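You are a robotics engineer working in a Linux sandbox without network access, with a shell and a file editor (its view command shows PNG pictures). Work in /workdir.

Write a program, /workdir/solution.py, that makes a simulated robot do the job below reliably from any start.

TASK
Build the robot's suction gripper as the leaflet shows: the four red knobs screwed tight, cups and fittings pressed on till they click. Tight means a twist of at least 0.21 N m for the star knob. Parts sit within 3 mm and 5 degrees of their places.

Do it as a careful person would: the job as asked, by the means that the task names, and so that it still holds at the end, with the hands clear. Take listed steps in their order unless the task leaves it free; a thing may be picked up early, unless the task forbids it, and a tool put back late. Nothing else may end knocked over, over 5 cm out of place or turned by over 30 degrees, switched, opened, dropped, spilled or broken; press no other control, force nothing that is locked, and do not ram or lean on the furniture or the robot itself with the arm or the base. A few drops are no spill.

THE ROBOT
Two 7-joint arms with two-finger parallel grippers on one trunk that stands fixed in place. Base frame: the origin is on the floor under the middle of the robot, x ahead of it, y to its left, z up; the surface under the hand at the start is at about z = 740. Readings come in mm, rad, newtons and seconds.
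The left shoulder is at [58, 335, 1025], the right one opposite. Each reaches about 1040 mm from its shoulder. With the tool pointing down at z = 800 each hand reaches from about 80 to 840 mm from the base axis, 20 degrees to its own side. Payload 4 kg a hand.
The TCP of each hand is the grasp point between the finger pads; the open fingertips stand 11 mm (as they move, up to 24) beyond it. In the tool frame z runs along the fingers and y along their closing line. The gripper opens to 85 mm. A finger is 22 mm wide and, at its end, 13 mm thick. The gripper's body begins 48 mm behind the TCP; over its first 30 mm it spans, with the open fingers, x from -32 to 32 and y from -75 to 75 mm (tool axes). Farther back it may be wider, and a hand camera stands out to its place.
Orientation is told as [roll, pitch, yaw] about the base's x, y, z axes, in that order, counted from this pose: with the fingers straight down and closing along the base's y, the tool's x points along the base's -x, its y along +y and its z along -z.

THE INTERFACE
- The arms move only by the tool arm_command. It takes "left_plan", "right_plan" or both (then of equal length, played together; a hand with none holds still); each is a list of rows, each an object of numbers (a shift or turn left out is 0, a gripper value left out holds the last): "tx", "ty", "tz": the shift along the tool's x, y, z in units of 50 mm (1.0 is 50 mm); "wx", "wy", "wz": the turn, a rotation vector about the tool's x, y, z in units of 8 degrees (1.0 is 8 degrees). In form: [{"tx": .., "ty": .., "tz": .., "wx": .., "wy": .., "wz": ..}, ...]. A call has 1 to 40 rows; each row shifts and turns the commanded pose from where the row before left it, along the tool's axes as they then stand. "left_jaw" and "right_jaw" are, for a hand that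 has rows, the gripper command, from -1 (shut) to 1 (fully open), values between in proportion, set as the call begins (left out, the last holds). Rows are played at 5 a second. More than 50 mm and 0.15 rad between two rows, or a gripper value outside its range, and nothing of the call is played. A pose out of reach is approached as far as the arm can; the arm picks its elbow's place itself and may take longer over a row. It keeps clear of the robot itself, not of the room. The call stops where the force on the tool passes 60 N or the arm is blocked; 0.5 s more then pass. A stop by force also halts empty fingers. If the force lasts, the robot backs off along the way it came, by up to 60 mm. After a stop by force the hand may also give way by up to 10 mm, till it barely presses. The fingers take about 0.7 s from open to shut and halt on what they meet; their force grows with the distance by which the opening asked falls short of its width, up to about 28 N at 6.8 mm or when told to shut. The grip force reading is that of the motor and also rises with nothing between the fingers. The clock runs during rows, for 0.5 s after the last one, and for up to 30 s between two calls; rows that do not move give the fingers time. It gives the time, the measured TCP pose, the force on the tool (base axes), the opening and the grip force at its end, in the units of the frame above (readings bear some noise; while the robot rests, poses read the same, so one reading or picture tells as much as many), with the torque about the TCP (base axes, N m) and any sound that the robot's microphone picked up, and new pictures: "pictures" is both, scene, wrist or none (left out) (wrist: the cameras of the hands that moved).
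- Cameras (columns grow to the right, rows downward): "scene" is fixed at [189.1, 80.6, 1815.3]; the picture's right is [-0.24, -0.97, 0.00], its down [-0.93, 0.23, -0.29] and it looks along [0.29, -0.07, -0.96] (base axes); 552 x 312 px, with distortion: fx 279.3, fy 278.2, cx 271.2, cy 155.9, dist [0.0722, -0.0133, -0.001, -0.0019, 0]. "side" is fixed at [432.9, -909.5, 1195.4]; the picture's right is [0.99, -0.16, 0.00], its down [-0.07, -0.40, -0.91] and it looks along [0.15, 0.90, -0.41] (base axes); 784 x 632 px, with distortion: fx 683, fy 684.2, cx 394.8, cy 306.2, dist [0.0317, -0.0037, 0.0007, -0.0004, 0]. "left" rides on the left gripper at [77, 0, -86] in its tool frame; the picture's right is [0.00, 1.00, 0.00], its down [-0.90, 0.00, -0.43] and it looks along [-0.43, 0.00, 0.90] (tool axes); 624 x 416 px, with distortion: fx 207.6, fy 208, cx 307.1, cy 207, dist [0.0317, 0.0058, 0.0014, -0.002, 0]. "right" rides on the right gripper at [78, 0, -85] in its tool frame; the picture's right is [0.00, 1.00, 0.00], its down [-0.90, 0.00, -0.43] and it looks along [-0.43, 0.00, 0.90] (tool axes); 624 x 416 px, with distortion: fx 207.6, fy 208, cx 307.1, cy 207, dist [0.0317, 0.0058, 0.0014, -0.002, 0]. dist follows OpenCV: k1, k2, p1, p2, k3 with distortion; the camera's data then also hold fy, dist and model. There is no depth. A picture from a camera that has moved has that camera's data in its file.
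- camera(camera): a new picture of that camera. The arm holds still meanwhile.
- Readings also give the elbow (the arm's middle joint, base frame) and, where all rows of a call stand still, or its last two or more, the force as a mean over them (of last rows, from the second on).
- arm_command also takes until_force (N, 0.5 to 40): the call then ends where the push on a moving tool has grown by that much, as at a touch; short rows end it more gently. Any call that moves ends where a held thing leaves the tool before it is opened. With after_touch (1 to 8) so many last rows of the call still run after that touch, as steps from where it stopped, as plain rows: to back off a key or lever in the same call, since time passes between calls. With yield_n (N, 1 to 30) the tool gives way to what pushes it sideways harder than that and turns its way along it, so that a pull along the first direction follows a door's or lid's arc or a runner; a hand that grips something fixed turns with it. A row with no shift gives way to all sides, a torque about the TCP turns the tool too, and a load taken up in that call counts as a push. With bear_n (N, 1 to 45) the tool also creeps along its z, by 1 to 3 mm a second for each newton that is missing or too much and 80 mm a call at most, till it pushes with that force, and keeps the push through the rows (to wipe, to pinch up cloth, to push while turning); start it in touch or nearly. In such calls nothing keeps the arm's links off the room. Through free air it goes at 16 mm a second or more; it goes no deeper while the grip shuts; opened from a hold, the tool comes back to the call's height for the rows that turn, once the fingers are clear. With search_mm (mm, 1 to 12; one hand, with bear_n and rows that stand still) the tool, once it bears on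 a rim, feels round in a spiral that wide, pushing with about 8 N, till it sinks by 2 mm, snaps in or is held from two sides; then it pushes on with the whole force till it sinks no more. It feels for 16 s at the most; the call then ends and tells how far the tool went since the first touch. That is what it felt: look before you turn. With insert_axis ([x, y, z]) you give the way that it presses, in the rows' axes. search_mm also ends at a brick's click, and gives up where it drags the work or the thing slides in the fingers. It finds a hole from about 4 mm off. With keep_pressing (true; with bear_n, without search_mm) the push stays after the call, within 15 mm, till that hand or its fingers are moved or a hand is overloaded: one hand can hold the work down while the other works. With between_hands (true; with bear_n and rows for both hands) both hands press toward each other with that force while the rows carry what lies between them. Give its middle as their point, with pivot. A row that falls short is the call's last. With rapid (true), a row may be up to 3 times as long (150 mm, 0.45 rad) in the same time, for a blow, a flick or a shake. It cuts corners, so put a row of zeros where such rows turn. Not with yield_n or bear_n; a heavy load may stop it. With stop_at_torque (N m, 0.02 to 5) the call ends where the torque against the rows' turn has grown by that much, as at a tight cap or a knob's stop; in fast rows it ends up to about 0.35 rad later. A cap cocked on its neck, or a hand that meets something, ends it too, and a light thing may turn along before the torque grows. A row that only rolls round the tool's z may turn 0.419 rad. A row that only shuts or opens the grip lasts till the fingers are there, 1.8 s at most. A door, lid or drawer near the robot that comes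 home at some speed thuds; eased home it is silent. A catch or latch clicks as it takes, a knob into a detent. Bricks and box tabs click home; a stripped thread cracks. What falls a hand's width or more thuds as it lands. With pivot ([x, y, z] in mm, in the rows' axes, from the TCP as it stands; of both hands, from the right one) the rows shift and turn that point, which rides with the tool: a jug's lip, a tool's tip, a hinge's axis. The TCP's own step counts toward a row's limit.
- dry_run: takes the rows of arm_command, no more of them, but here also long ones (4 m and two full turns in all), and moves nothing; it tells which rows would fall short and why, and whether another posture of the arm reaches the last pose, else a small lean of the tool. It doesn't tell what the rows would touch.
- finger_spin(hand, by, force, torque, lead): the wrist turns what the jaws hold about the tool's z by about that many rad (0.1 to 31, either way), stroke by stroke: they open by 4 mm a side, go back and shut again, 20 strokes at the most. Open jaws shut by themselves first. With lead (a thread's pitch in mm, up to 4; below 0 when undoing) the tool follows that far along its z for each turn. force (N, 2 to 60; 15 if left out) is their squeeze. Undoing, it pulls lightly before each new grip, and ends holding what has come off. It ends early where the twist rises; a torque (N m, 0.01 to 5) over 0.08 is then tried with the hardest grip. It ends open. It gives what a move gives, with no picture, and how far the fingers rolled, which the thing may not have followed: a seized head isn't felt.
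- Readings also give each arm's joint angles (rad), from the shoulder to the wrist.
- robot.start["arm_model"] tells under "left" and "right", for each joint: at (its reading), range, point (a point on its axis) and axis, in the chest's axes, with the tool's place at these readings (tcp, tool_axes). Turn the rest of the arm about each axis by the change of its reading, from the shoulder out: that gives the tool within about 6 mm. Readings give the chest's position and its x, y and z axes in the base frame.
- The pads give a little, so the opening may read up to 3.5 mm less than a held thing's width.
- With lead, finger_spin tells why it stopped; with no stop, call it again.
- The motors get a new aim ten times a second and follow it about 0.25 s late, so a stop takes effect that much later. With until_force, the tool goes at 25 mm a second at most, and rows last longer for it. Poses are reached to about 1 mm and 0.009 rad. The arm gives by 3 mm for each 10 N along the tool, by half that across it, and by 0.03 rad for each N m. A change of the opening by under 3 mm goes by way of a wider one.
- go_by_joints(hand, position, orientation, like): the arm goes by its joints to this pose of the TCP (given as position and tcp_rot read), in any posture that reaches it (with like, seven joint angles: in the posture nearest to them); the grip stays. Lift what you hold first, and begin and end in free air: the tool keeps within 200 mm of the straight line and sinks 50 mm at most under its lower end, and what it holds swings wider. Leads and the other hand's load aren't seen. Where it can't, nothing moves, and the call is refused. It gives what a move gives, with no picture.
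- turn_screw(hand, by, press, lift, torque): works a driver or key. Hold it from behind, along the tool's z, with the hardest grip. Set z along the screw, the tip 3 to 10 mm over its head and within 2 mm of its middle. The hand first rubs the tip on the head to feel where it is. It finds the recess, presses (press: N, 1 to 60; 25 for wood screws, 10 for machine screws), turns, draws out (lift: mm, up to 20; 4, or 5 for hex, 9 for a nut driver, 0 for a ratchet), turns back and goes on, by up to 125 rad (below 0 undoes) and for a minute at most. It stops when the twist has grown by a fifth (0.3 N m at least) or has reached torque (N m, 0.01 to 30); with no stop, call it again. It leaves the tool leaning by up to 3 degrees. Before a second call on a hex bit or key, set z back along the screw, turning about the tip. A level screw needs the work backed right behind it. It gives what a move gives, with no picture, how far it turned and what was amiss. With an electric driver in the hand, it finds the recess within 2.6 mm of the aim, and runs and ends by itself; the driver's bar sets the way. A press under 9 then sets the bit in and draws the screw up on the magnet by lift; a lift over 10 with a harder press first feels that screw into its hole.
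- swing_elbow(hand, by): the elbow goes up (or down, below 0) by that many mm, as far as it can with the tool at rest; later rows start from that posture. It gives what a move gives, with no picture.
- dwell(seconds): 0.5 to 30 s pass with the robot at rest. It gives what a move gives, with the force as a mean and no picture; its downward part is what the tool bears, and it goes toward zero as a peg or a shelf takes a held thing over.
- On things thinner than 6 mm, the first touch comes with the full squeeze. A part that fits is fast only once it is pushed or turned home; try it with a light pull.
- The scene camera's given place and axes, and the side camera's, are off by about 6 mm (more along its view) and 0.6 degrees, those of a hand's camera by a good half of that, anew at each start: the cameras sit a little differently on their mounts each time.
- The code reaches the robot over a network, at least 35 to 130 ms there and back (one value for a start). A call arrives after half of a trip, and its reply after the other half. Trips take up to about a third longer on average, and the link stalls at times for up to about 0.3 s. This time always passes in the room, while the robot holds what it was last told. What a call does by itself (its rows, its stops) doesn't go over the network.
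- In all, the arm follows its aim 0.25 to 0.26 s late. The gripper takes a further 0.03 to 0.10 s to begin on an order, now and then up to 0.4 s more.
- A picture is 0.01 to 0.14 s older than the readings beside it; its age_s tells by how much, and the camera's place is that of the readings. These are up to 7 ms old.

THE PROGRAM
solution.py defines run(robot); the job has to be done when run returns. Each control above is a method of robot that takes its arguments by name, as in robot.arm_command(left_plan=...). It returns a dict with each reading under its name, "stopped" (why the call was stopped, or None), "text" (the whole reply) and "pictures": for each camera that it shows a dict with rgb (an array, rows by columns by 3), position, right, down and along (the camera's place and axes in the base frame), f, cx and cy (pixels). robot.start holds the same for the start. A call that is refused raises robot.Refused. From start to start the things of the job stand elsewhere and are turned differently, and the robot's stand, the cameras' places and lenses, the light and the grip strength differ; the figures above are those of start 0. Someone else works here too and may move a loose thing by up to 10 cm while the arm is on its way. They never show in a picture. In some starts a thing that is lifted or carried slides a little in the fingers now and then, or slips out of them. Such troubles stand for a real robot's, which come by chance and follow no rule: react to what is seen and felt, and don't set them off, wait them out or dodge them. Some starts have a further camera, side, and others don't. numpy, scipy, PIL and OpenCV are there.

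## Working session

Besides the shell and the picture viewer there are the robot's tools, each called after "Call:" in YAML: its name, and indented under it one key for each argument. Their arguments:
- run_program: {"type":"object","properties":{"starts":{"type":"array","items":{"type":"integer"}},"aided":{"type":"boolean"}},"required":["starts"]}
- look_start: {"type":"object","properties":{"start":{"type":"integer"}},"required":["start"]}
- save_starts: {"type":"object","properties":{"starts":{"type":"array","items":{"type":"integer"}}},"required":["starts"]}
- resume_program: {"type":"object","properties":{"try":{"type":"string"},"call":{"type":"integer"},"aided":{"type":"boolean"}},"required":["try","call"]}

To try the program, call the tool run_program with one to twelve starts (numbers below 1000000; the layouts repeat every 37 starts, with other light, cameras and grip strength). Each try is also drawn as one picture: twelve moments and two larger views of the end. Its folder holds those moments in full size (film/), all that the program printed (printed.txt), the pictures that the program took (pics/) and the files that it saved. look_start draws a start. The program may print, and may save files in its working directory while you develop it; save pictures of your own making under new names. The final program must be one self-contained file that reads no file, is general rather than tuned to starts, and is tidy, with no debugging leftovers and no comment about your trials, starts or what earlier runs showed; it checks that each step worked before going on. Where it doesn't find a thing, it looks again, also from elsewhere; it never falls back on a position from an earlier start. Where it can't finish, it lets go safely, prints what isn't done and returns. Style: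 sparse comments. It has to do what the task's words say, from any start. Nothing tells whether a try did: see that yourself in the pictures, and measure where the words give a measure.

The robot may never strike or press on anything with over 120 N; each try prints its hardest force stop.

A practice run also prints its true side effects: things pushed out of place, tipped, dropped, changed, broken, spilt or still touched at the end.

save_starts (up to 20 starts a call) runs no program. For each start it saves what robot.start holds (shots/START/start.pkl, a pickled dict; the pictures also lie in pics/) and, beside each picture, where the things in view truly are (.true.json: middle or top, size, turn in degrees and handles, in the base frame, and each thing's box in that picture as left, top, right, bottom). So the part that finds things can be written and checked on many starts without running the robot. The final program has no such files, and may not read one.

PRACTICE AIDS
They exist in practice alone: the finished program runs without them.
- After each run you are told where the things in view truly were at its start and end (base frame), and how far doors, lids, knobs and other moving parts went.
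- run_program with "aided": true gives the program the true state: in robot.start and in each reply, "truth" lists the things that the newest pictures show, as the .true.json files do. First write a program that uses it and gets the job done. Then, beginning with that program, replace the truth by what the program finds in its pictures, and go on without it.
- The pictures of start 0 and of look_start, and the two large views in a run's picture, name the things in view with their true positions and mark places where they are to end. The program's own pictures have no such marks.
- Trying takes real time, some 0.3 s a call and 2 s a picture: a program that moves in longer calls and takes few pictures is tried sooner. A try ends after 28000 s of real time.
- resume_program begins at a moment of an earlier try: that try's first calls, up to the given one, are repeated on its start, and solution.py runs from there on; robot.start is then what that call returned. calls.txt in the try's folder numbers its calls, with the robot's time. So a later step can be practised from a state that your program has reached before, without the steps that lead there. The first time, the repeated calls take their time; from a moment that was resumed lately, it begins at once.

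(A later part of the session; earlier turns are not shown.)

```bash
cd /workdir; cat src/d_see.py
```

```text
# ---------------------------------------------------------------- recognising parts

NEUTRALS = ("grey", "pale", "white", "dark", "glossy", "steel")
WARM = ("brass", "yellow", "orange")


def alike(colour):
    """The colours that can be mistaken for this one."""
    if colour in ("white", "pale"):
        return ("grey", "white", "glossy", "steel")
    if colour in NEUTRALS:
        return NEUTRALS + ("slate",) * (colour != "grey")
    return WARM if colour in WARM else (colour,)


def ramp(value, middle, half):
    return np.clip((value - middle) / (2 * half) + 0.5, 0, 1)


def colour_maps(rgb, tint):
    """How much each pixel looks like each colour of the parts, judged against the table's own colour."""
    image = cv2.GaussianBlur(rgb.astype(np.float32), (0, 0), 0.6) + 4
    warm = np.log(image[..., 0] / image[..., 1]) - tint[0]
    cool = np.log(image[..., 2] / image[..., 1]) - tint[1]
    strength, hue = np.hypot(warm, cool), np.degrees(np.arctan2(-cool, warm))
    value = image.mean(2)
    table = ((strength < 0.055) & (value > 35)).astype(np.float32)
    level = np.median(value[table > 0]) if table.any() else 150.0
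    value /= (cv2.GaussianBlur(value * table, (0, 0), 14) + level * 0.03) / (cv2.GaussianBlur(table, (0, 0), 14) + 0.03)

    def vivid(middle, spread, least):
        return ramp(strength, least, 0.12) * ramp(spread - abs((hue - middle + 180) % 360 - 180), 0, 4) * ramp(value, 0.16, 0.05)

    plain = 1 - ramp(strength, 0.28, 0.06)
    neutral = ramp(cool - warm, 0.085, 0.04) * plain
    glossy = np.maximum(neutral, 1 - ramp(value, 0.3, 0.08))
    unlettered = cv2.morphologyEx(vivid(168, 25, 0.29), cv2.MORPH_CLOSE, disc(4))
    return {"red": vivid(-3, 20, 0.29), "orange": vivid(37, 19, 0.36), "yellow": vivid(82, 14, 0.45),
            "brass": vivid(68, 22, 0.2), "green": unlettered, "blue": vivid(-125, 22, 0.34),
            "grey": neutral * ramp(value, 0.25, 0.06), "pale": neutral * ramp(value, 0.72, 0.08),
            "white": plain * np.maximum(ramp(cool - warm, 0.055, 0.03) * ramp(value, 0.62, 0.1), ramp(value, 1.2, 0.08)),
            "glossy": glossy, "dark": glossy * (1 - ramp(value, 0.62, 0.12)),
            "shade": 1 - ramp(value, 0.16, 0.05), "plain": plain}


def table_tint(views, hub):
    spots = apply(hub, [[(x, y, 0) for x in range(-180, 150, 8) for y in range(-500, 500, 8)]])
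    colours = np.vstack([view.sample(view.rgb, spots)[0] for view in views]) + 4.0
    tints = np.log(colours[:, ::2] / colours[:, 1:2])[colours.mean(1) > 70]
    blueness = tints[:, 1] - tints[:, 0]
    return np.median(tints[abs(blueness - np.percentile(blueness, 25)) < 0.04], 0)


def fill_hull(image, pixels, value=1):
    hull = cv2.convexHull(np.round(pixels * 16).astype(np.int32))
    cv2.fillConvexPoly(image, hull, value, shift=4)


def disc(radius):
    return cv2.getStructuringElement(cv2.MORPH_ELLIPSE, (2 * radius + 1,) * 2)


def grow(mask, pixels):
    return cv2.dilate(mask, disc(pixels))


def silhouette(view, bodies):
    mask = np.zeros(view.rgb.shape[:2], np.uint8)
    for solid, place in bodies:
        fill_outline(view, mask, apply(place, solid.corners))
    return mask


def fill_outline(view, mask, points):
    if np.ptp(points, axis=0).max() > 100 and len(points) <= 40:
        corners = points[::max(len(points) // 8, 1)]
        points = np.vstack([points] + [np.linspace(a, b, 40) for a, b in itertools.combinations(corners, 2)])
    local = apply(inverse(view.pose), points)
    points = points[length(local[:, :2]) < 2.6 * local[:, 2]]
    if len(points) > 2:
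        fill_hull(mask, view.project(points))


def hand_silhouette(view):
    mask = np.zeros(view.rgb.shape[:2], np.uint8)
    star = np.vstack([np.eye(3), -np.eye(3)])
    for piece, mirror in itertools.product(hand_pieces(view.opening)[:5], (1, -1)):
        points = (piece[:, None, :3] + piece[:, None, 3:] * star * 1.2).reshape(-1, 3) * [1, mirror, 1]
        fill_outline(view, mask, apply(view.tool, points))
    return grow(mask, 3)


class Window:
    """The patch of a picture round a part, in which poses of that part are scored."""

    def __init__(self, view, kind, pose, unknown, margin=14):
        self.view, self.kind, self.camera, self.margin = view, kind, view.pose, margin
        self.raised = Part(kind, pose).level > TABLE
        self.colours = sorted({solid.colour for solid in SHAPES[kind]} - {"steel"})
        self.corners = np.vstack([solid.corners for solid in SHAPES[kind]])
        self.cuts = np.cumsum([len(solid.corners) for solid in SHAPES[kind]])[:-1]
        pixels = view.project(apply(pose, self.corners))
        self.grain = length(apply(pose, MIDDLES[kind]) - self.camera[:3, 3]) / view.focal[0]
        self.origin = np.clip(pixels.min(0) - margin / self.grain - 3, -60, 900)
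        size = np.clip(pixels.max(0) + margin / self.grain + 3 - self.origin, 8, 500)
        self.zoom = min(5.0, 190 / np.sqrt(size.prod()))
        warp = np.column_stack([np.eye(2) / self.zoom, self.origin])
        size = tuple(int(n) for n in size * self.zoom)

        def cut(image):
            return cv2.warpAffine(image.astype(np.float32), warp, size, flags=cv2.INTER_LINEAR | cv2.WARP_INVERSE_MAP)

        self.known = np.array([cut(unknown(colour) == 0) for colour in self.colours])
        self.likeness = np.array([cut(view.maps[colour]) for colour in self.colours]) * self.known
        self.known[[colour not in NEUTRALS for colour in self.colours]] *= 1 - cut(view.maps["shade"])
        self.gain = 2 * self.likeness - self.known

    def paint(self, pose):
        labels = np.zeros(self.known.shape[1:], np.uint8)
        pixels = (self.view.project(apply(pose, self.corners), self.camera) - self.origin) * self.zoom
        eye = apply(inverse(pose), self.camera[:3, 3])[2]
        pieces = sorted(zip(SHAPES[self.kind], np.split(pixels, self.cuts)), key=lambda p: -abs(p[0].pose[2, 3] - eye))
        for solid, points in pieces:
            if solid.colour == "grey" and (self.raised or abs(pose[2, 0]) > 0.9):  # only the upper face stands out
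                fill_hull(labels, points, 99)
                points = points[np.argsort(solid.corners @ pose[2, :3])[4:]]
            fill_hull(labels, points, 99 if solid.colour == "steel" else self.colours.index(solid.colour) + 1)
        return labels

    def score(self, pose):
        labels = self.paint(pose)
        return sum(gain[labels == k + 1].sum() for k, gain in enumerate(self.gain)) / self.zoom ** 2

    def judge(self, pose):
        """How well the pose fits (0 to 1), what share of the part is in sight, and on how many pixels."""
        labels = self.paint(pose)
        painted = (labels > 0).astype(np.uint8)
        band = grow(painted, int(max(5 / self.grain, 3) * self.zoom)) > grow(painted, int(self.zoom))
        hits = sum(like[labels == k + 1].sum() for k, like in enumerate(self.likeness))
        seen = sum(known[labels == k + 1].sum() for k, known in enumerate(self.known))
        main = self.colours.index("grey" if self.kind == "boom" else KEY_COLOUR[self.kind])
        whole = ((labels > 0) & (labels < 99)).sum()
        return hits / (seen + self.likeness[main][band].sum() + 1), seen / (whole + 1), seen / self.zoom ** 2


def slid(part, before, hidden, after):
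    """Whether a part that stood at its pose in the first picture has moved in the fingers by the second."""
    outline = silhouette(before, part.bodies())
    rows, columns = np.nonzero(cv2.erode(outline, np.ones((3, 5), np.uint8)) > hidden)
    if len(rows) < 100:
        return False
    if part.kind in ("knob", "cup"):  # too plain to be matched: only their far rim tells
        rim = np.roll(outline, -7, 0) > np.roll(outline, 7, 0)
        rim &= abs(np.arange(rim.shape[1]) - columns.mean()) < 1.3 * columns.std()
        change = (after.maps[KEY_COLOUR[part.kind]] - before.maps[KEY_COLOUR[part.kind]])[rim].astype(float)
        debug("slid", part.kind, change.mean() * 14)
        return abs(change.mean()) * 14 > 2 and hidden[rim].mean() < 0.1
    first, second = (cv2.GaussianBlur(np.log(view.rgb + 12.0), (0, 0), 0.8) for view in (before, after))
    first = first[rows, columns]
    y, x = (rows - rows.mean()) / 30, (columns - columns.mean()) / 30
    shading = np.stack([y ** i * x ** j for i in range(4) for j in range(3 - i // 2)], 1)

    def misfit(shift):
        moved = np.stack([map_coordinates(second[..., k], (rows + shift, columns), order=1, mode="nearest") for k in range(3)], 1)
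        terms = np.hstack([moved, shading])
        return np.sqrt(np.mean((terms @ np.linalg.lstsq(terms, first, rcond=None)[0] - first) ** 2))

    shifts = np.arange(-12, 12.1, 0.5)
    misfits = np.array([misfit(shift) for shift in shifts])
    debug("slid", part.kind, len(rows), shifts[misfits.argmin()], np.round(misfits[[24, misfits.argmin(), 20, 28, 12, 36]] * 100, 1))
    return abs(shifts[misfits.argmin()]) > (1.2 if misfit(0) > 1.15 * misfits.min() else 3)


def nudged(kind, pose, motion):
    """The pose after a shift and a turn about the part's middle (six numbers, base axes)."""
    middle, spin = apply(pose, MIDDLES[kind]), turn(motion[3:])
    return frame(middle + motion[:3] + spin @ (pose[:3, 3] - middle), spin @ pose[:3, :3])


def table_motions(kind, pose):
    arm = {"boom": 35, "ejector": 20}.get(kind, 10)
    turns = int(kind not in ROUND or abs(pose[2, 2]) < 0.97)
    rolls = int(kind == "knob" and abs(pose[2, 2]) < 0.97)
    return np.array([[1, 0, 0, 0, 0, 0], [0, 1, 0, 0, 0, 0]] + [[0, 0, 0, 0, 0, 1 / arm]] * turns
                    + [[0, 0, 0, *pose[:3, 2] / arm]] * rolls)


def refine(windows, pose, motions, step=4.0, finest=0.1):
    kind = windows[0].kind

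    def cost(x):
        if abs(x).max() > windows[0].margin:
            return 1e9
        return -sum(window.score(nudged(kind, pose, x @ motions)) for window in windows)

    x = np.zeros(len(motions))
    for size in (step, step / 3):
        simplex = np.vstack([x, x + np.eye(len(x)) * size])
        fit = minimize(cost, x, method="Nelder-Mead",
                       options=dict(initial_simplex=simplex, xatol=finest, fatol=1e10, maxfev=60 * len(x)))
        x = fit.x
    return -fit.fun, nudged(kind, pose, x @ motions)


def best_rests(windows, spot, spills, level, tries=2):
    """For each way to lie, the best score and pose of a part that is seen near a spot; the best of all first."""
    kind = windows[0].kind
    found = []
    for spill in spills:
        lying = Rotation.from_euler("xy", spill, degrees=True).as_matrix()
        plain = kind in ROUND and abs(lying[2, 2]) > 0.97
        span = np.pi / 3 if kind == "knob" and abs(lying[2, 2]) > 0.97 else 2 * np.pi
        yaws = [0] if plain else np.arange(0, span, np.pi / 12 if kind in ("boom", "knob") else np.pi / 8)
        poses = [resting(kind, turn_z(yaw) @ lying, *spot[:2], level) for yaw in yaws]
        best = np.argmax([sum(window.score(pose) for window in windows) for pose in poses])
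        starts = (poses[best:] + poses[:best])[::max(len(poses) // tries, 4)]
        found.append(max((refine(windows, pose, table_motions(kind, pose), finest=0.3) for pose in starts), key=SCORE))
    return sorted(found, key=SCORE, reverse=True)


def find_leaflet(hub, views):
    """Finds the leaflet by its foot: a long straight edge on the table that all the views agree on."""
    xs, ys = np.arange(100, 460, 2.0), np.arange(-560, 561, 2.0)
    grid = apply(hub, np.stack(np.broadcast_arrays(xs[:, None], ys, 0.0), -1))
    edges = seen = 0.0
    for view in views:
        clear = cv2.erode(view.sample(1.0 - hand_silhouette(view), grid), np.ones((5, 5))) > 0.99
        light = cv2.blur(view.sample(np.log(view.rgb.mean(2) + 8), grid), (7, 1))
        edges, seen = edges + np.minimum(abs(cv2.Sobel(light, -1, 0, 1)), 0.5) * clear, seen + clear
    edges = np.minimum(cv2.blur(edges / (seen + 0.3), (1, 3)), 0.25)
    x, y = np.mgrid[-130:131:2, -260:261:2]
    found = []
    for yaw in np.radians(np.arange(-25, 25.1, 0.75)):
        a, b = x * np.cos(yaw) + y * np.sin(yaw), abs(y * np.cos(yaw) - x * np.sin(yaw))
        line = (abs(a) < 4) & (b < LEAFLET_HALF + 30)
        weights = line * np.sign(LEAFLET_HALF - b) - 0.2 * ((abs(a + 22) < 10) & (b < LEAFLET_HALF))
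        score = cv2.filter2D(edges, -1, weights / line.sum(), borderType=cv2.BORDER_CONSTANT)
        score[xs < 140] = -9
        i, j = np.unravel_index(score.argmax(), score.shape)
        found.append((score[i, j], xs[i], ys[j], yaw))
    _, x, y, yaw = max(found)
    return hub @ frame((x, y, 0), turn_z(yaw))


class World:
    """What is known of the table: the hub, the leaflet and the parts."""

    def __init__(self, hub, views):
        self.hub, self.leaflet = hub, find_leaflet(hub, views)
        self.tints = {arm: table_tint([view for view in views if view.arm is arm], hub) for arm in {view.arm for view in views}}
        self.parts, self.trails, self.failures = [], {}, {}

    def local(self, point):
        return apply(inverse(self.hub), point)

    def leaflet_bodies(self):
        leaning = self.leaflet @ frame(axes=turn([0, 0.5, 0]))
        return [(LEAFLET_BOARD, leaning), (LEAFLET_STAND, leaning), (LEAFLET_FOOT, self.leaflet)]

    def bodies(self, *without):
        return ([(solid, self.hub) for solid in HUB_TOP + HUB_FOOT] + self.leaflet_bodies()
                + [body for part in self.parts if part not in without for body in part.bodies()])

    def loose(self, kind=None):
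        return [part for part in self.parts if not part.mounted and kind in (None, part.kind)]

    def on_table(self, point, margin=0.0):
        x, y, _ = self.local(point).T
        free = (x > TABLE_NEAR + margin) & (x < TABLE_FAR - margin) & (abs(y) < TABLE_SIDE - margin)
        x, y, _ = apply(inverse(self.leaflet), point).T
        return free & ((x < -margin) | (abs(y) > LEAFLET_HALF + 6 + margin))

    def prepare(self, view):
        view.maps = {colour: image.astype(np.float16) for colour, image in colour_maps(view.rgb, self.tints[view.arm]).items()}
        view.hand = hand_silhouette(view)
        top = np.zeros_like(view.hand)
        fill_outline(view, top, apply(self.hub, [(x, y, 0) for x in (TABLE_NEAR + 4, TABLE_FAR)
                                                 for y in (4 - TABLE_SIDE, TABLE_SIDE - 4)]))
        view.leaflet, view.plate = silhouette(view, self.leaflet_bodies()), silhouette(view, [(PLATE, self.hub)])
        view.backdrop = grow(1 - top, 2) | view.leaflet
        value, shown = view.rgb.mean(2), view.plate > view.hand
        if shown.any():  # on the plate, light grey is what is brighter than its surroundings and wider than lettering
            scale = np.clip(view.focal[0] / length(self.local(view.pose[:3, 3]) - UP * PLATE_TOP), 0.6, 1.8)
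            around = cv2.medianBlur(np.where(shown, value, np.median(value[shown])).astype(np.uint8), 2 * int(50 * scale) + 1)
            bright = cv2.morphologyEx(ramp((value + 4) / (around + 4.0), 1.27, 0.08) * shown, cv2.MORPH_OPEN, disc(int(3.5 * scale)))
            for colour in ("grey", "pale", "white"):
                view.maps[colour][shown] = (bright * view.maps["plain"])[shown]
        return view

    def lookalikes(self, view, colour):
        """Where the hub shows a colour that can be mistaken for this one."""
        foot, top = (silhouette(view, [(solid, self.hub) for solid in solids if solid.colour in alike(colour)])
                     for solids in (HUB_FOOT, HUB_TOP))
        return (foot > view.plate) | top

    def masks(self, view, spot, without=None):
        """For each colour, the pixels that say nothing about a part at this spot."""
        eye, above = view.pose[:3, 3], spot[2] > TABLE + PLATE_TOP
        front, behind = [(solid, self.hub) for solid in HUB_TOP if not above], []
        for part in self.parts:
            if part is not without and (length(part.middle - spot) < 220):
                nearer = part.mounted or length(part.middle - eye) < length(spot - eye)
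                (front if nearer and not above else behind).extend(part.bodies())
        hidden = view.hand | grow(silhouette(view, front), 2)

        def unknown(colour):
            mask = silhouette(view, [body for body in behind if body[0].colour in alike(colour)]) | self.lookalikes(view, colour)
            return hidden | grow(mask, 2) | (view.backdrop if colour in NEUTRALS else 0)

        return unknown

    def window(self, view, part, margin=14):
        return Window(view, part.kind, part.pose, self.masks(view, part.middle, part), margin)

    def sightings(self, view, kind):
        """Where the picture has a patch of this kind's key colour that nothing known explains, and on what level."""
        colour = KEY_COLOUR[kind]
        known = silhouette(view, [body for part in self.parts for body in part.bodies()]) | self.lookalikes(view, colour)
        taken = view.hand | grow(known | view.leaflet, 2) | (view.backdrop if colour in NEUTRALS else 0)
        patches = ((view.maps[colour] > 0.5) & (taken == 0)).astype(np.uint8)
        _, _, stats, centres = cv2.connectedComponentsWithStats(cv2.morphologyEx(patches, cv2.MORPH_CLOSE, np.ones((3, 3))))
        for pixels, centre in sorted(zip(stats[1:, 4], map(tuple, centres[1:])), reverse=True)[:12]:
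            on_plate = abs(self.local(view.onto(centre, TABLE + PLATE_TOP))[:2]).max() < PLATE_HALF - 4
            level = TABLE + PLATE_TOP * on_plate
            spot = view.onto(centre, level + MIDDLES[kind][2] * (1.7 if kind == "sensor" else 1.2))
            area = pixels * (length(spot - view.pose[:3, 3]) / view.focal[0]) ** 2
            if pixels >= 10 and area > (500 if kind == "boom" else 70) and self.on_table(spot):
                yield spot, level

    def missing(self):
        return [kind for kind, count in COUNTS.items() if sum(part.kind == kind for part in self.parts) < count]

    def weigh(self, view, part):
        """Fits the part to a picture and keeps the best pose so far; returns the evidence that it is there."""
        if not view.shows(part.middle):
            return 0.0
        window = self.window(view, part)
        before, share, pixels = window.judge(part.pose)
        if pixels < 20 or share < 0.15:
            return 0.0
        _, pose = refine([window], part.pose, table_motions(part.kind, part.pose), step=2.5, finest=0.2)
        if part.kind in OBLONG:
            pose = max(pose, nudged(part.kind, pose, np.append(0 * UP, np.pi * UP)), key=window.score)
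        match, fitted_share, _ = window.judge(pose)
        if match > 0.55 and fitted_share > share / 2:
            share, sureness = fitted_share, match ** 2 * min(fitted_share, 0.9) ** 2 / window.grain
            if sureness > part.sureness or (before < 0.7 * match and sureness > 0.2):
                part.pose, part.sureness = pose, sureness
        elif fitted_share <= share / 2:
            match = before
        return (match - 0.45) * share ** 2 / window.grain

    def discover(self, fresh, views, spills=False):
        """Adds missing parts that show in the fresh pictures and that all the pictures agree on."""
        for kind in sorted(self.missing(), key=list(KEY_COLOUR).index):
            found = []
            for view in fresh:
                for spot, level in self.sightings(view, kind):
                    if any(length((part.middle - spot)[:2]) < (45 if kind == "boom" else 16) for _, part in found):
                        continue
                    guess = resting(kind, np.eye(3), *spot[:2], level)
                    window = Window(view, kind, guess, self.masks(view, spot), 62 if kind == "boom" else 30)
                    part = Part(kind, best_rests([window], spot, [(0, 0)] + SPILLS[kind] * spills, level)[0][1])
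                    if self.weigh(view, part) > 0 and part.sureness:
                        nearest = sorted(views, key=lambda v: length(v.pose[:3, 3] - spot) + 1e3 * (not v.shows(spot)))
                        found.append((sum(self.weigh(other, part) for other in nearest[:6]), part))
            for evidence, part in sorted(found, key=SCORE, reverse=True):
                others = [body for other in self.loose() for body in other.bodies()]
                if evidence > 0.01 and kind in self.missing() and distances([part.middle], others)[0] > 4:
                    self.parts.append(part)
                    part.examined, part.failures = not spills and part.sureness > 0.1, self.failures.pop(kind, 0)
                    if len(views) != 16 and len(views) != 11: debug("PRINT found", part.kind, self.local(part.middle), "%.2f" % evidence)

    def revise(self, view):
        """Corrects the loose parts near the camera and forgets those that are no longer there."""
        for part in self.loose():
            if length(part.middle - view.pose[:3, 3]) < 330 and self.weigh(view, part) < -0.06:
                self.forget(part)

    def forget(self, part, *carried_to):
        """Gives a part up as lost, and notes the way along which to look for it."""
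        self.parts.remove(part)
        debug("PRINT forget", part.kind, self.local(part.middle))
        self.failures[part.kind] = part.failures + 1
        self.trails[part.kind] = np.linspace(part.middle, (part.middle, *carried_to)[-1], 12)

    def confirm(self, view, part):
        """Fits a part afresh from close by, in case it was moved or mistaken."""
        if part.upright:
            wide = self.window(view, part, 62 if part.kind == "boom" else 30)
            part.pose = best_rests([wide], part.middle, [(0, 0)], part.level)[0][1]
        part.sureness = 0
        self.weigh(view, part)
        match, share, _ = self.window(view, part).judge(part.pose)
        debug("confirm", part.kind, "%.2f %.2f" % (match, share))
        if share > 0.3 and match < 0.5:
            self.forget(part)
        elif share > 0.6 and match < 0.8 and part.kind in ("knob", "cup") and part.failures % 2 == 0:
            part.examined = False

    def settle(self, part, views):
        """Finds from several pictures how a part lies: flat in one of its usual ways, or propped on something."""
        windows = [self.window(view, part, 40 if part.kind == "boom" else 24) for view in views]
        standing = best_rests(windows, part.middle, [(0, 0)], part.level)[0]
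        spilt = best_rests(windows, part.middle, SPILLS[part.kind], part.level, tries=6)
        doubt = 0.04 + 0.3 * (1 - max(window.judge(standing[1])[1] for window in windows))
        score, pose = spilt[0] if spilt[0][0] > standing[0] + doubt * abs(standing[0]) else standing
        propped = [refine(windows, start, np.diag([1, 1, 1, 0.05, 0.05, 0.05])) for _, start in [standing] + spilt[:3]]
        needed = score + ((0.16 if part.level == TABLE else 0.04) + doubt) * abs(score)
        debug("settle", part.kind, score, spilt[0][0], max(propped, key=SCORE)[0], pose[2, :3], max(propped, key=SCORE)[1][2, :3], [np.round(w.judge(pose), 2) for w in windows])
        part.pose = max([(needed, pose)] + [item for item in propped if apply(item[1], SKINS[part.kind])[:, 2].min() > part.level - 4], key=SCORE)[1]
        part.sureness, part.examined = 0.4, True
        if max(match * (share > 0.15) for match, share, _ in (window.judge(part.pose) for window in windows)) < 0.5:
            self.forget(part)
```

```bash
cd /workdir; cat src/e_arm.py src/dev.py src/t_drop.py
```

```text
# ---------------------------------------------------------------- arms

class Link:
    """Calls to the robot; keeps the last readings and the sounds heard."""

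    def __init__(self, robot):
        self.robot, self.state, self.sounds = robot, robot.start, []

    def call(self, control, **arguments):
        try:
            reply = getattr(self.robot, control)(**arguments)
        except self.robot.Refused as refusal:
            raise Trouble(f"{control} was refused: {refusal}")
        if "left_position" in reply:
            self.state = reply
        self.sounds += [line for line in reply["text"].splitlines() if line.startswith("heard")]
        return reply

    def latched(self):
        """Whether a part was heard to snap in and not to pop out again."""
        return sum(line.count("snap") + line.count("click") - line.count("pop") for line in self.sounds) > 0


class Arm:
    REACH = 726.0

    def __init__(self, link, name):
        self.link, self.name = link, name
        self.side = 1 if name == "left" else -1
        model = link.state["arm_model"][name]
        chest = frame(link.state["chest position"], np.array(link.state["chest axes"]).T)
        self.shoulder = apply(chest, model["point"][1])
        self.wrist_length = length(np.subtract(model["point"][5], model["tcp"]))
        self.aim = self.pose
        self.given_mount = self.mount = inverse(self.pose) @ View(link.state["pictures"][name]).given
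        self.parked, self.lens = False, None

    def read(self, what):
        return np.array(self.link.state[f"{self.name}_{what}"], float)

    @property
    def pose(self):
        return frame(self.read("position"), Rotation.from_euler("xyz", self.read("tcp_rot")).as_matrix() @ TOOL_DOWN)

    @property
    def opening(self):
        return float(self.read("grip_width"))

    def spare_reach(self, poses):
        wrist = poses[..., :3, 3] - poses[..., :3, 2] * self.wrist_length
        distance = length(wrist - self.shoulder)
        return np.minimum(self.REACH - distance, distance - 272)

    def easy_yaw(self, position):
        """The yaw at which the last joint is in the middle of its range."""
        return bearing(position - self.shoulder) + self.side * 3.0

    def twist(self, poses):
        return wrap(yaw_of(poses) - self.easy_yaw(poses[..., :3, 3]))

    def within_reach(self, pose):
        """The pose, drawn towards the shoulder until it can be reached."""
        inward = -heading(bearing(pose[:3, 3] - self.shoulder))
        for _ in range(80):
            if self.spare_reach(pose) > 0:
                break
            pose = shifted(pose, inward * 10)
        return pose

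    def path(self, goals, step=40, swing=0.13, first=None):
        """Poses from the present aim through the goals; the yaw goes the way round that the wrist allows."""
        poses = [self.aim if first is None else first]
        joint = -self.side * self.read("joint angles")[6] if first is None else 0
        twist = joint + wrap(self.twist(poses[0]) - joint)
        for goal in goals:
            start = poses[-1]
            (yaw0, lean0), (yaw1, lean1) = yaw_and_lean(start[:3, :3]), yaw_and_lean(goal[:3, :3])
            way = goal[:3, 3] - start[:3, 3]
            drift = wrap(self.easy_yaw(goal[:3, 3]) - self.easy_yaw(start[:3, 3]))
            spin = wrap(yaw1 - yaw0)
            if abs(spin) > 0.3 or length(way) > 150:
                spin = self.twist(goal) - twist + drift
            twist += spin - drift
            count = int(max(length(way) / step, (abs(spin) + length(lean1 - lean0)) / swing) + 0.999) or 1
            poses += [frame(start[:3, 3] + way * f, tool_axes(yaw0 + spin * f, lean0 + (lean1 - lean0) * f))
                      for f in np.arange(1, count + 1) / count]
            if goal is not goals[-1] and 15 < step < 50:
                poses.append(poses[-1])
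        return poses

    @staticmethod
    def rows(poses):
        steps = [inverse(a) @ b for a, b in zip(poses, poses[1:])]
        return [dict(zip(("tx", "ty", "tz", "wx", "wy", "wz"),
                         map(float, (*s[:3, 3] / 50, *np.degrees(turn_vector(s[:3, :3])) / 8)))) for s in steps]

    def can_follow(self, goals):
        for coarse in (1, 2, 4, 8):
            rows = self.rows(self.path(goals, 120 * coarse, 0.35 * coarse))
            if len(rows) <= 40:
                break
        try:
            return "every row is in reach" in self.link.call("dry_run", **{f"{self.name}_plan": rows})["text"]
        except Trouble:
            return False

    def play(self, rows, opening=None, **options):
        self.parked = False
        if opening is not None:
            options[f"{self.name}_jaw"] = float(np.clip(opening / 42.5 - 1, -1, 1))
        return self.link.call("arm_command", **{f"{self.name}_plan": rows}, **options)

    def move(self, *goals, step=40, opening=None, **options):
        """Goes through the goals; tells whether it got to the last one."""
        poses = self.path(goals, step)
        for first in range(0, len(poses) - 1, 40):
            stretch = poses[first:first + 41]
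            reply = self.play(self.rows(stretch), opening, **options)
            if reply["stopped"] and "as was asked" in reply["stopped"]:
                origin, way = stretch[-2][:3, 3], stretch[-1][:3, 3] - stretch[-2][:3, 3]
                way /= length(way) + 1e-9
                self.aim = frame(origin + way * (way @ (self.pose[:3, 3] - origin)), stretch[-1][:3, :3])
                return False
            if reply["stopped"] or length(self.pose[:3, 3] - stretch[-1][:3, 3]) > 25 or "as far as" in reply["text"]:
                self.aim = self.pose
                return False
            self.aim = stretch[-1]
        return True

    def set_jaws(self, opening):
        self.play([{}], opening)
        return self.opening

    def look(self):
        reply = self.play([{}, {}], pictures="wrist")
        self.aim = self.pose
        return View(reply["pictures"][self.name], self)

    def rest_pose(self):
        spot = np.array([*self.shoulder[:2], TABLE + 350]) + heading(self.side * 0.75) * 440
        return frame(spot, tool_axes(self.easy_yaw(spot) - self.side))

    def unwind(self):
        """At the rest pose, brings joints that have wandered far back to a plain posture."""
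        joints = self.read("joint angles")
        if abs(joints[[0, 2, 4]]).max() > 1.9 or joints[[1, 5]].min() < 0:
            self.link.call("go_by_joints", hand=self.name, position=self.read("position").tolist(),
                           orientation=self.read("tcp_rot").tolist(), like=[self.side * 0.75, 0.4, 0, 1.4, 0, 1.4, self.side])
            self.aim = self.pose

    def shift(self, way, force=6, step=10):
        """Moves straight until the tool meets something; tells whether it went all the way."""
        return self.move(shifted(self.aim, way), step=step, until_force=force)

    def bear(self, rows, **options):
        reply = self.play(rows, **options)
        self.aim = self.pose
        return reply


# ---- development wrapper
import pickle, time
np.set_printoptions(suppress=True, precision=2, linewidth=200)
_look, _n = Arm.look, [0]
def _save(self, *a, **k):
    v = _look(self, *a, **k)
    pickle.dump(dict(pic=self.link.state['pictures'][self.name], tool=v.tool, opening=v.opening, arm=self.name, mount=self.mount,
                     given=self.given_mount, truth=self.link.state.get('truth')), open(f'v{_n[0]:03d}.pkl', 'wb'))
    _n[0] += 1
    return v
Arm.look = _save
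_call = Link.call
LIMIT = [2200]
_log = open('log.txt', 'w')
def _logged(self, control, **a):
    r = _call(self, control, **a)
    if r.get('time', 0) > LIMIT[0]: raise SystemError('time limit')
    h = a.get('hand') or ('left' if 'left_plan' in a else 'right')
    opts = {k: (round(v, 2) if isinstance(v, float) else v) for k, v in a.items() if not k.endswith('plan')}
    if 'left_position' in r:
        _log.write(f"{r['time']} {control[:6]} {h[0]} n{len(a.get(h + '_plan', []))} {opts} p{r[h + '_position']} r{r[h + '_tcp_rot']} F{r[h + '_contact_force']} Tz{r[h + '_torque'][2]} w{r[h + '_grip_width']} j{np.round(r[h + '_joint angles'], 1).tolist()} v{_n[0]}\n")
    for l in r['text'].split('\n'):
        if not l.startswith(('left_', 'right_', 'time', 'chest')) and 'joints allow' not in l and l.strip(): _log.write('    | ' + l[:260] + '\n')
    _log.flush()
    return r
Link.call = _logged

_job = [None]
def debug(*a):
    t = _job[0].link.state['time'] if _job[0] else 0
    line = '%.0f ' % t + ' '.join(str(x) for x in a)
    _log.write('#### ' + line + '\n'); _log.flush()
_print = print
def print(*a):
    _print(*a); debug('PRINT', *a)
_init = Job.__init__
def _init2(self, robot):
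    _init(self, robot); _job[0] = self
Job.__init__ = _init2
_pick = Job.pick
def _pick2(self, plan):
    debug('pick', plan.part.kind, plan.arm.name, 'cost %.1f' % plan.cost, 'lean %.0f' % np.degrees(lean_of(plan.part.pose @ plan.hold)), plan.way_out)
    _pick(self, plan)
Job.pick = _pick2
_chk = Job.check_hold
def _chk2(self):
    h = self.held.hold
    r = _chk(self)
    T = [t for t in (self.link.state.get('truth') or []) if self.held.part.kind in t['name']]
    if T:
        p = self.held.part; top = SKINS[p.kind][:, 2].max()
        m = apply(self.held.arm.pose @ inverse(h), UP * top / 2)
        t = min(T, key=lambda t: length(np.array(t['centre']) - m))
        debug('truth-in-hand (tool axes)', (np.array(t['centre']) - m) @ self.held.arm.pose[:3, :3])
    return r
Job.check_hold = _chk2
_run = run
def run(robot):
    t0 = time.time()
    try:
        _run(robot)
    except Exception:
        import traceback; e = traceback.format_exc(); print(e[-60:] if 'SystemError' in e else e[-1200:])
    j = _job[0]
    if j.world: pickle.dump(j.world.hub, open('hub.pkl', 'wb')); pickle.dump({a.name: a.mount for a in j.arms}, open('mounts.pkl', 'wb'))
    print('real %.0f sim %.0f cpu %.0f' % (time.time() - t0, j.link.state['time'], time.process_time()))
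import sys
_rng = [None]; _dropped = []; _open = []; P_DROP = 0.4
_go = Job.go
def _go2(self, arm, goal, then=(), alone=True):
    if _rng[0] is None: _rng[0] = np.random.default_rng(int(abs(self.link.robot.start['left_position'][0]) * 10))
    rng = _rng[0]
    if not (self.held and sys._getframe(1).f_code.co_name == 'mount' and len(_dropped) < 7 and not _open
            and _dropped.count(self.held.part.kind) < 2 and rng.random() < P_DROP):
        return _go(self, arm, goal, then, alone)
    way = self.route(arm, goal, then)
    if way is None: raise Trouble("there is no clear way for the arm")
    poses = arm.path(way); k = int(rng.integers(1, len(poses) - 1)); kind = self.held.part.kind
    if len(poses) > 40: return _go(self, arm, goal, then, alone)
    arm.play(arm.rows(poses[:k + 1]))
    debug('PRINT DROP', kind, self.world.local(poses[k][:3, 3]))
    arm.play(arm.rows(poses[k:]), self.held.width + 12); arm.aim = poses[-1]; arm.set_jaws(0)
    _dropped.append(kind); _open.append((kind, self.link.state['time']))
    self.check_grip()
Job.go = _go2
_step = Job.step; _lost = [0]
def _step2(self, slot):
    try:
        _step(self, slot)
    except Trouble as t:
        if 'was found' in str(t):
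            _lost[0] += 1
            if _lost[0] >= 2:
                print('DROP', slot.kind, 'LOST'); _lost[0] = 0; _open.clear(); COUNTS[slot.kind] -= 1
                for s in self.slots:
                    if s is slot or s.base is slot: s.part = Part(s.kind, s.pose)
                return
        raise
    if _open and slot.part:
        print('DROP', _open[0][0], 'ok', round(self.link.state['time'] - _open[0][1])); _open.clear()
Job.step = _step2
LIMIT[0] = 2900
_p2 = print
def print(*a):
    (_p2 if a[0] == 'DROP' or any(k in a[0] for k in ('Traceback', 'File', 'real', 'Stopping', 'built', 'Not fitted')) else lambda *a: debug('PRINT', *a))(*a)
```

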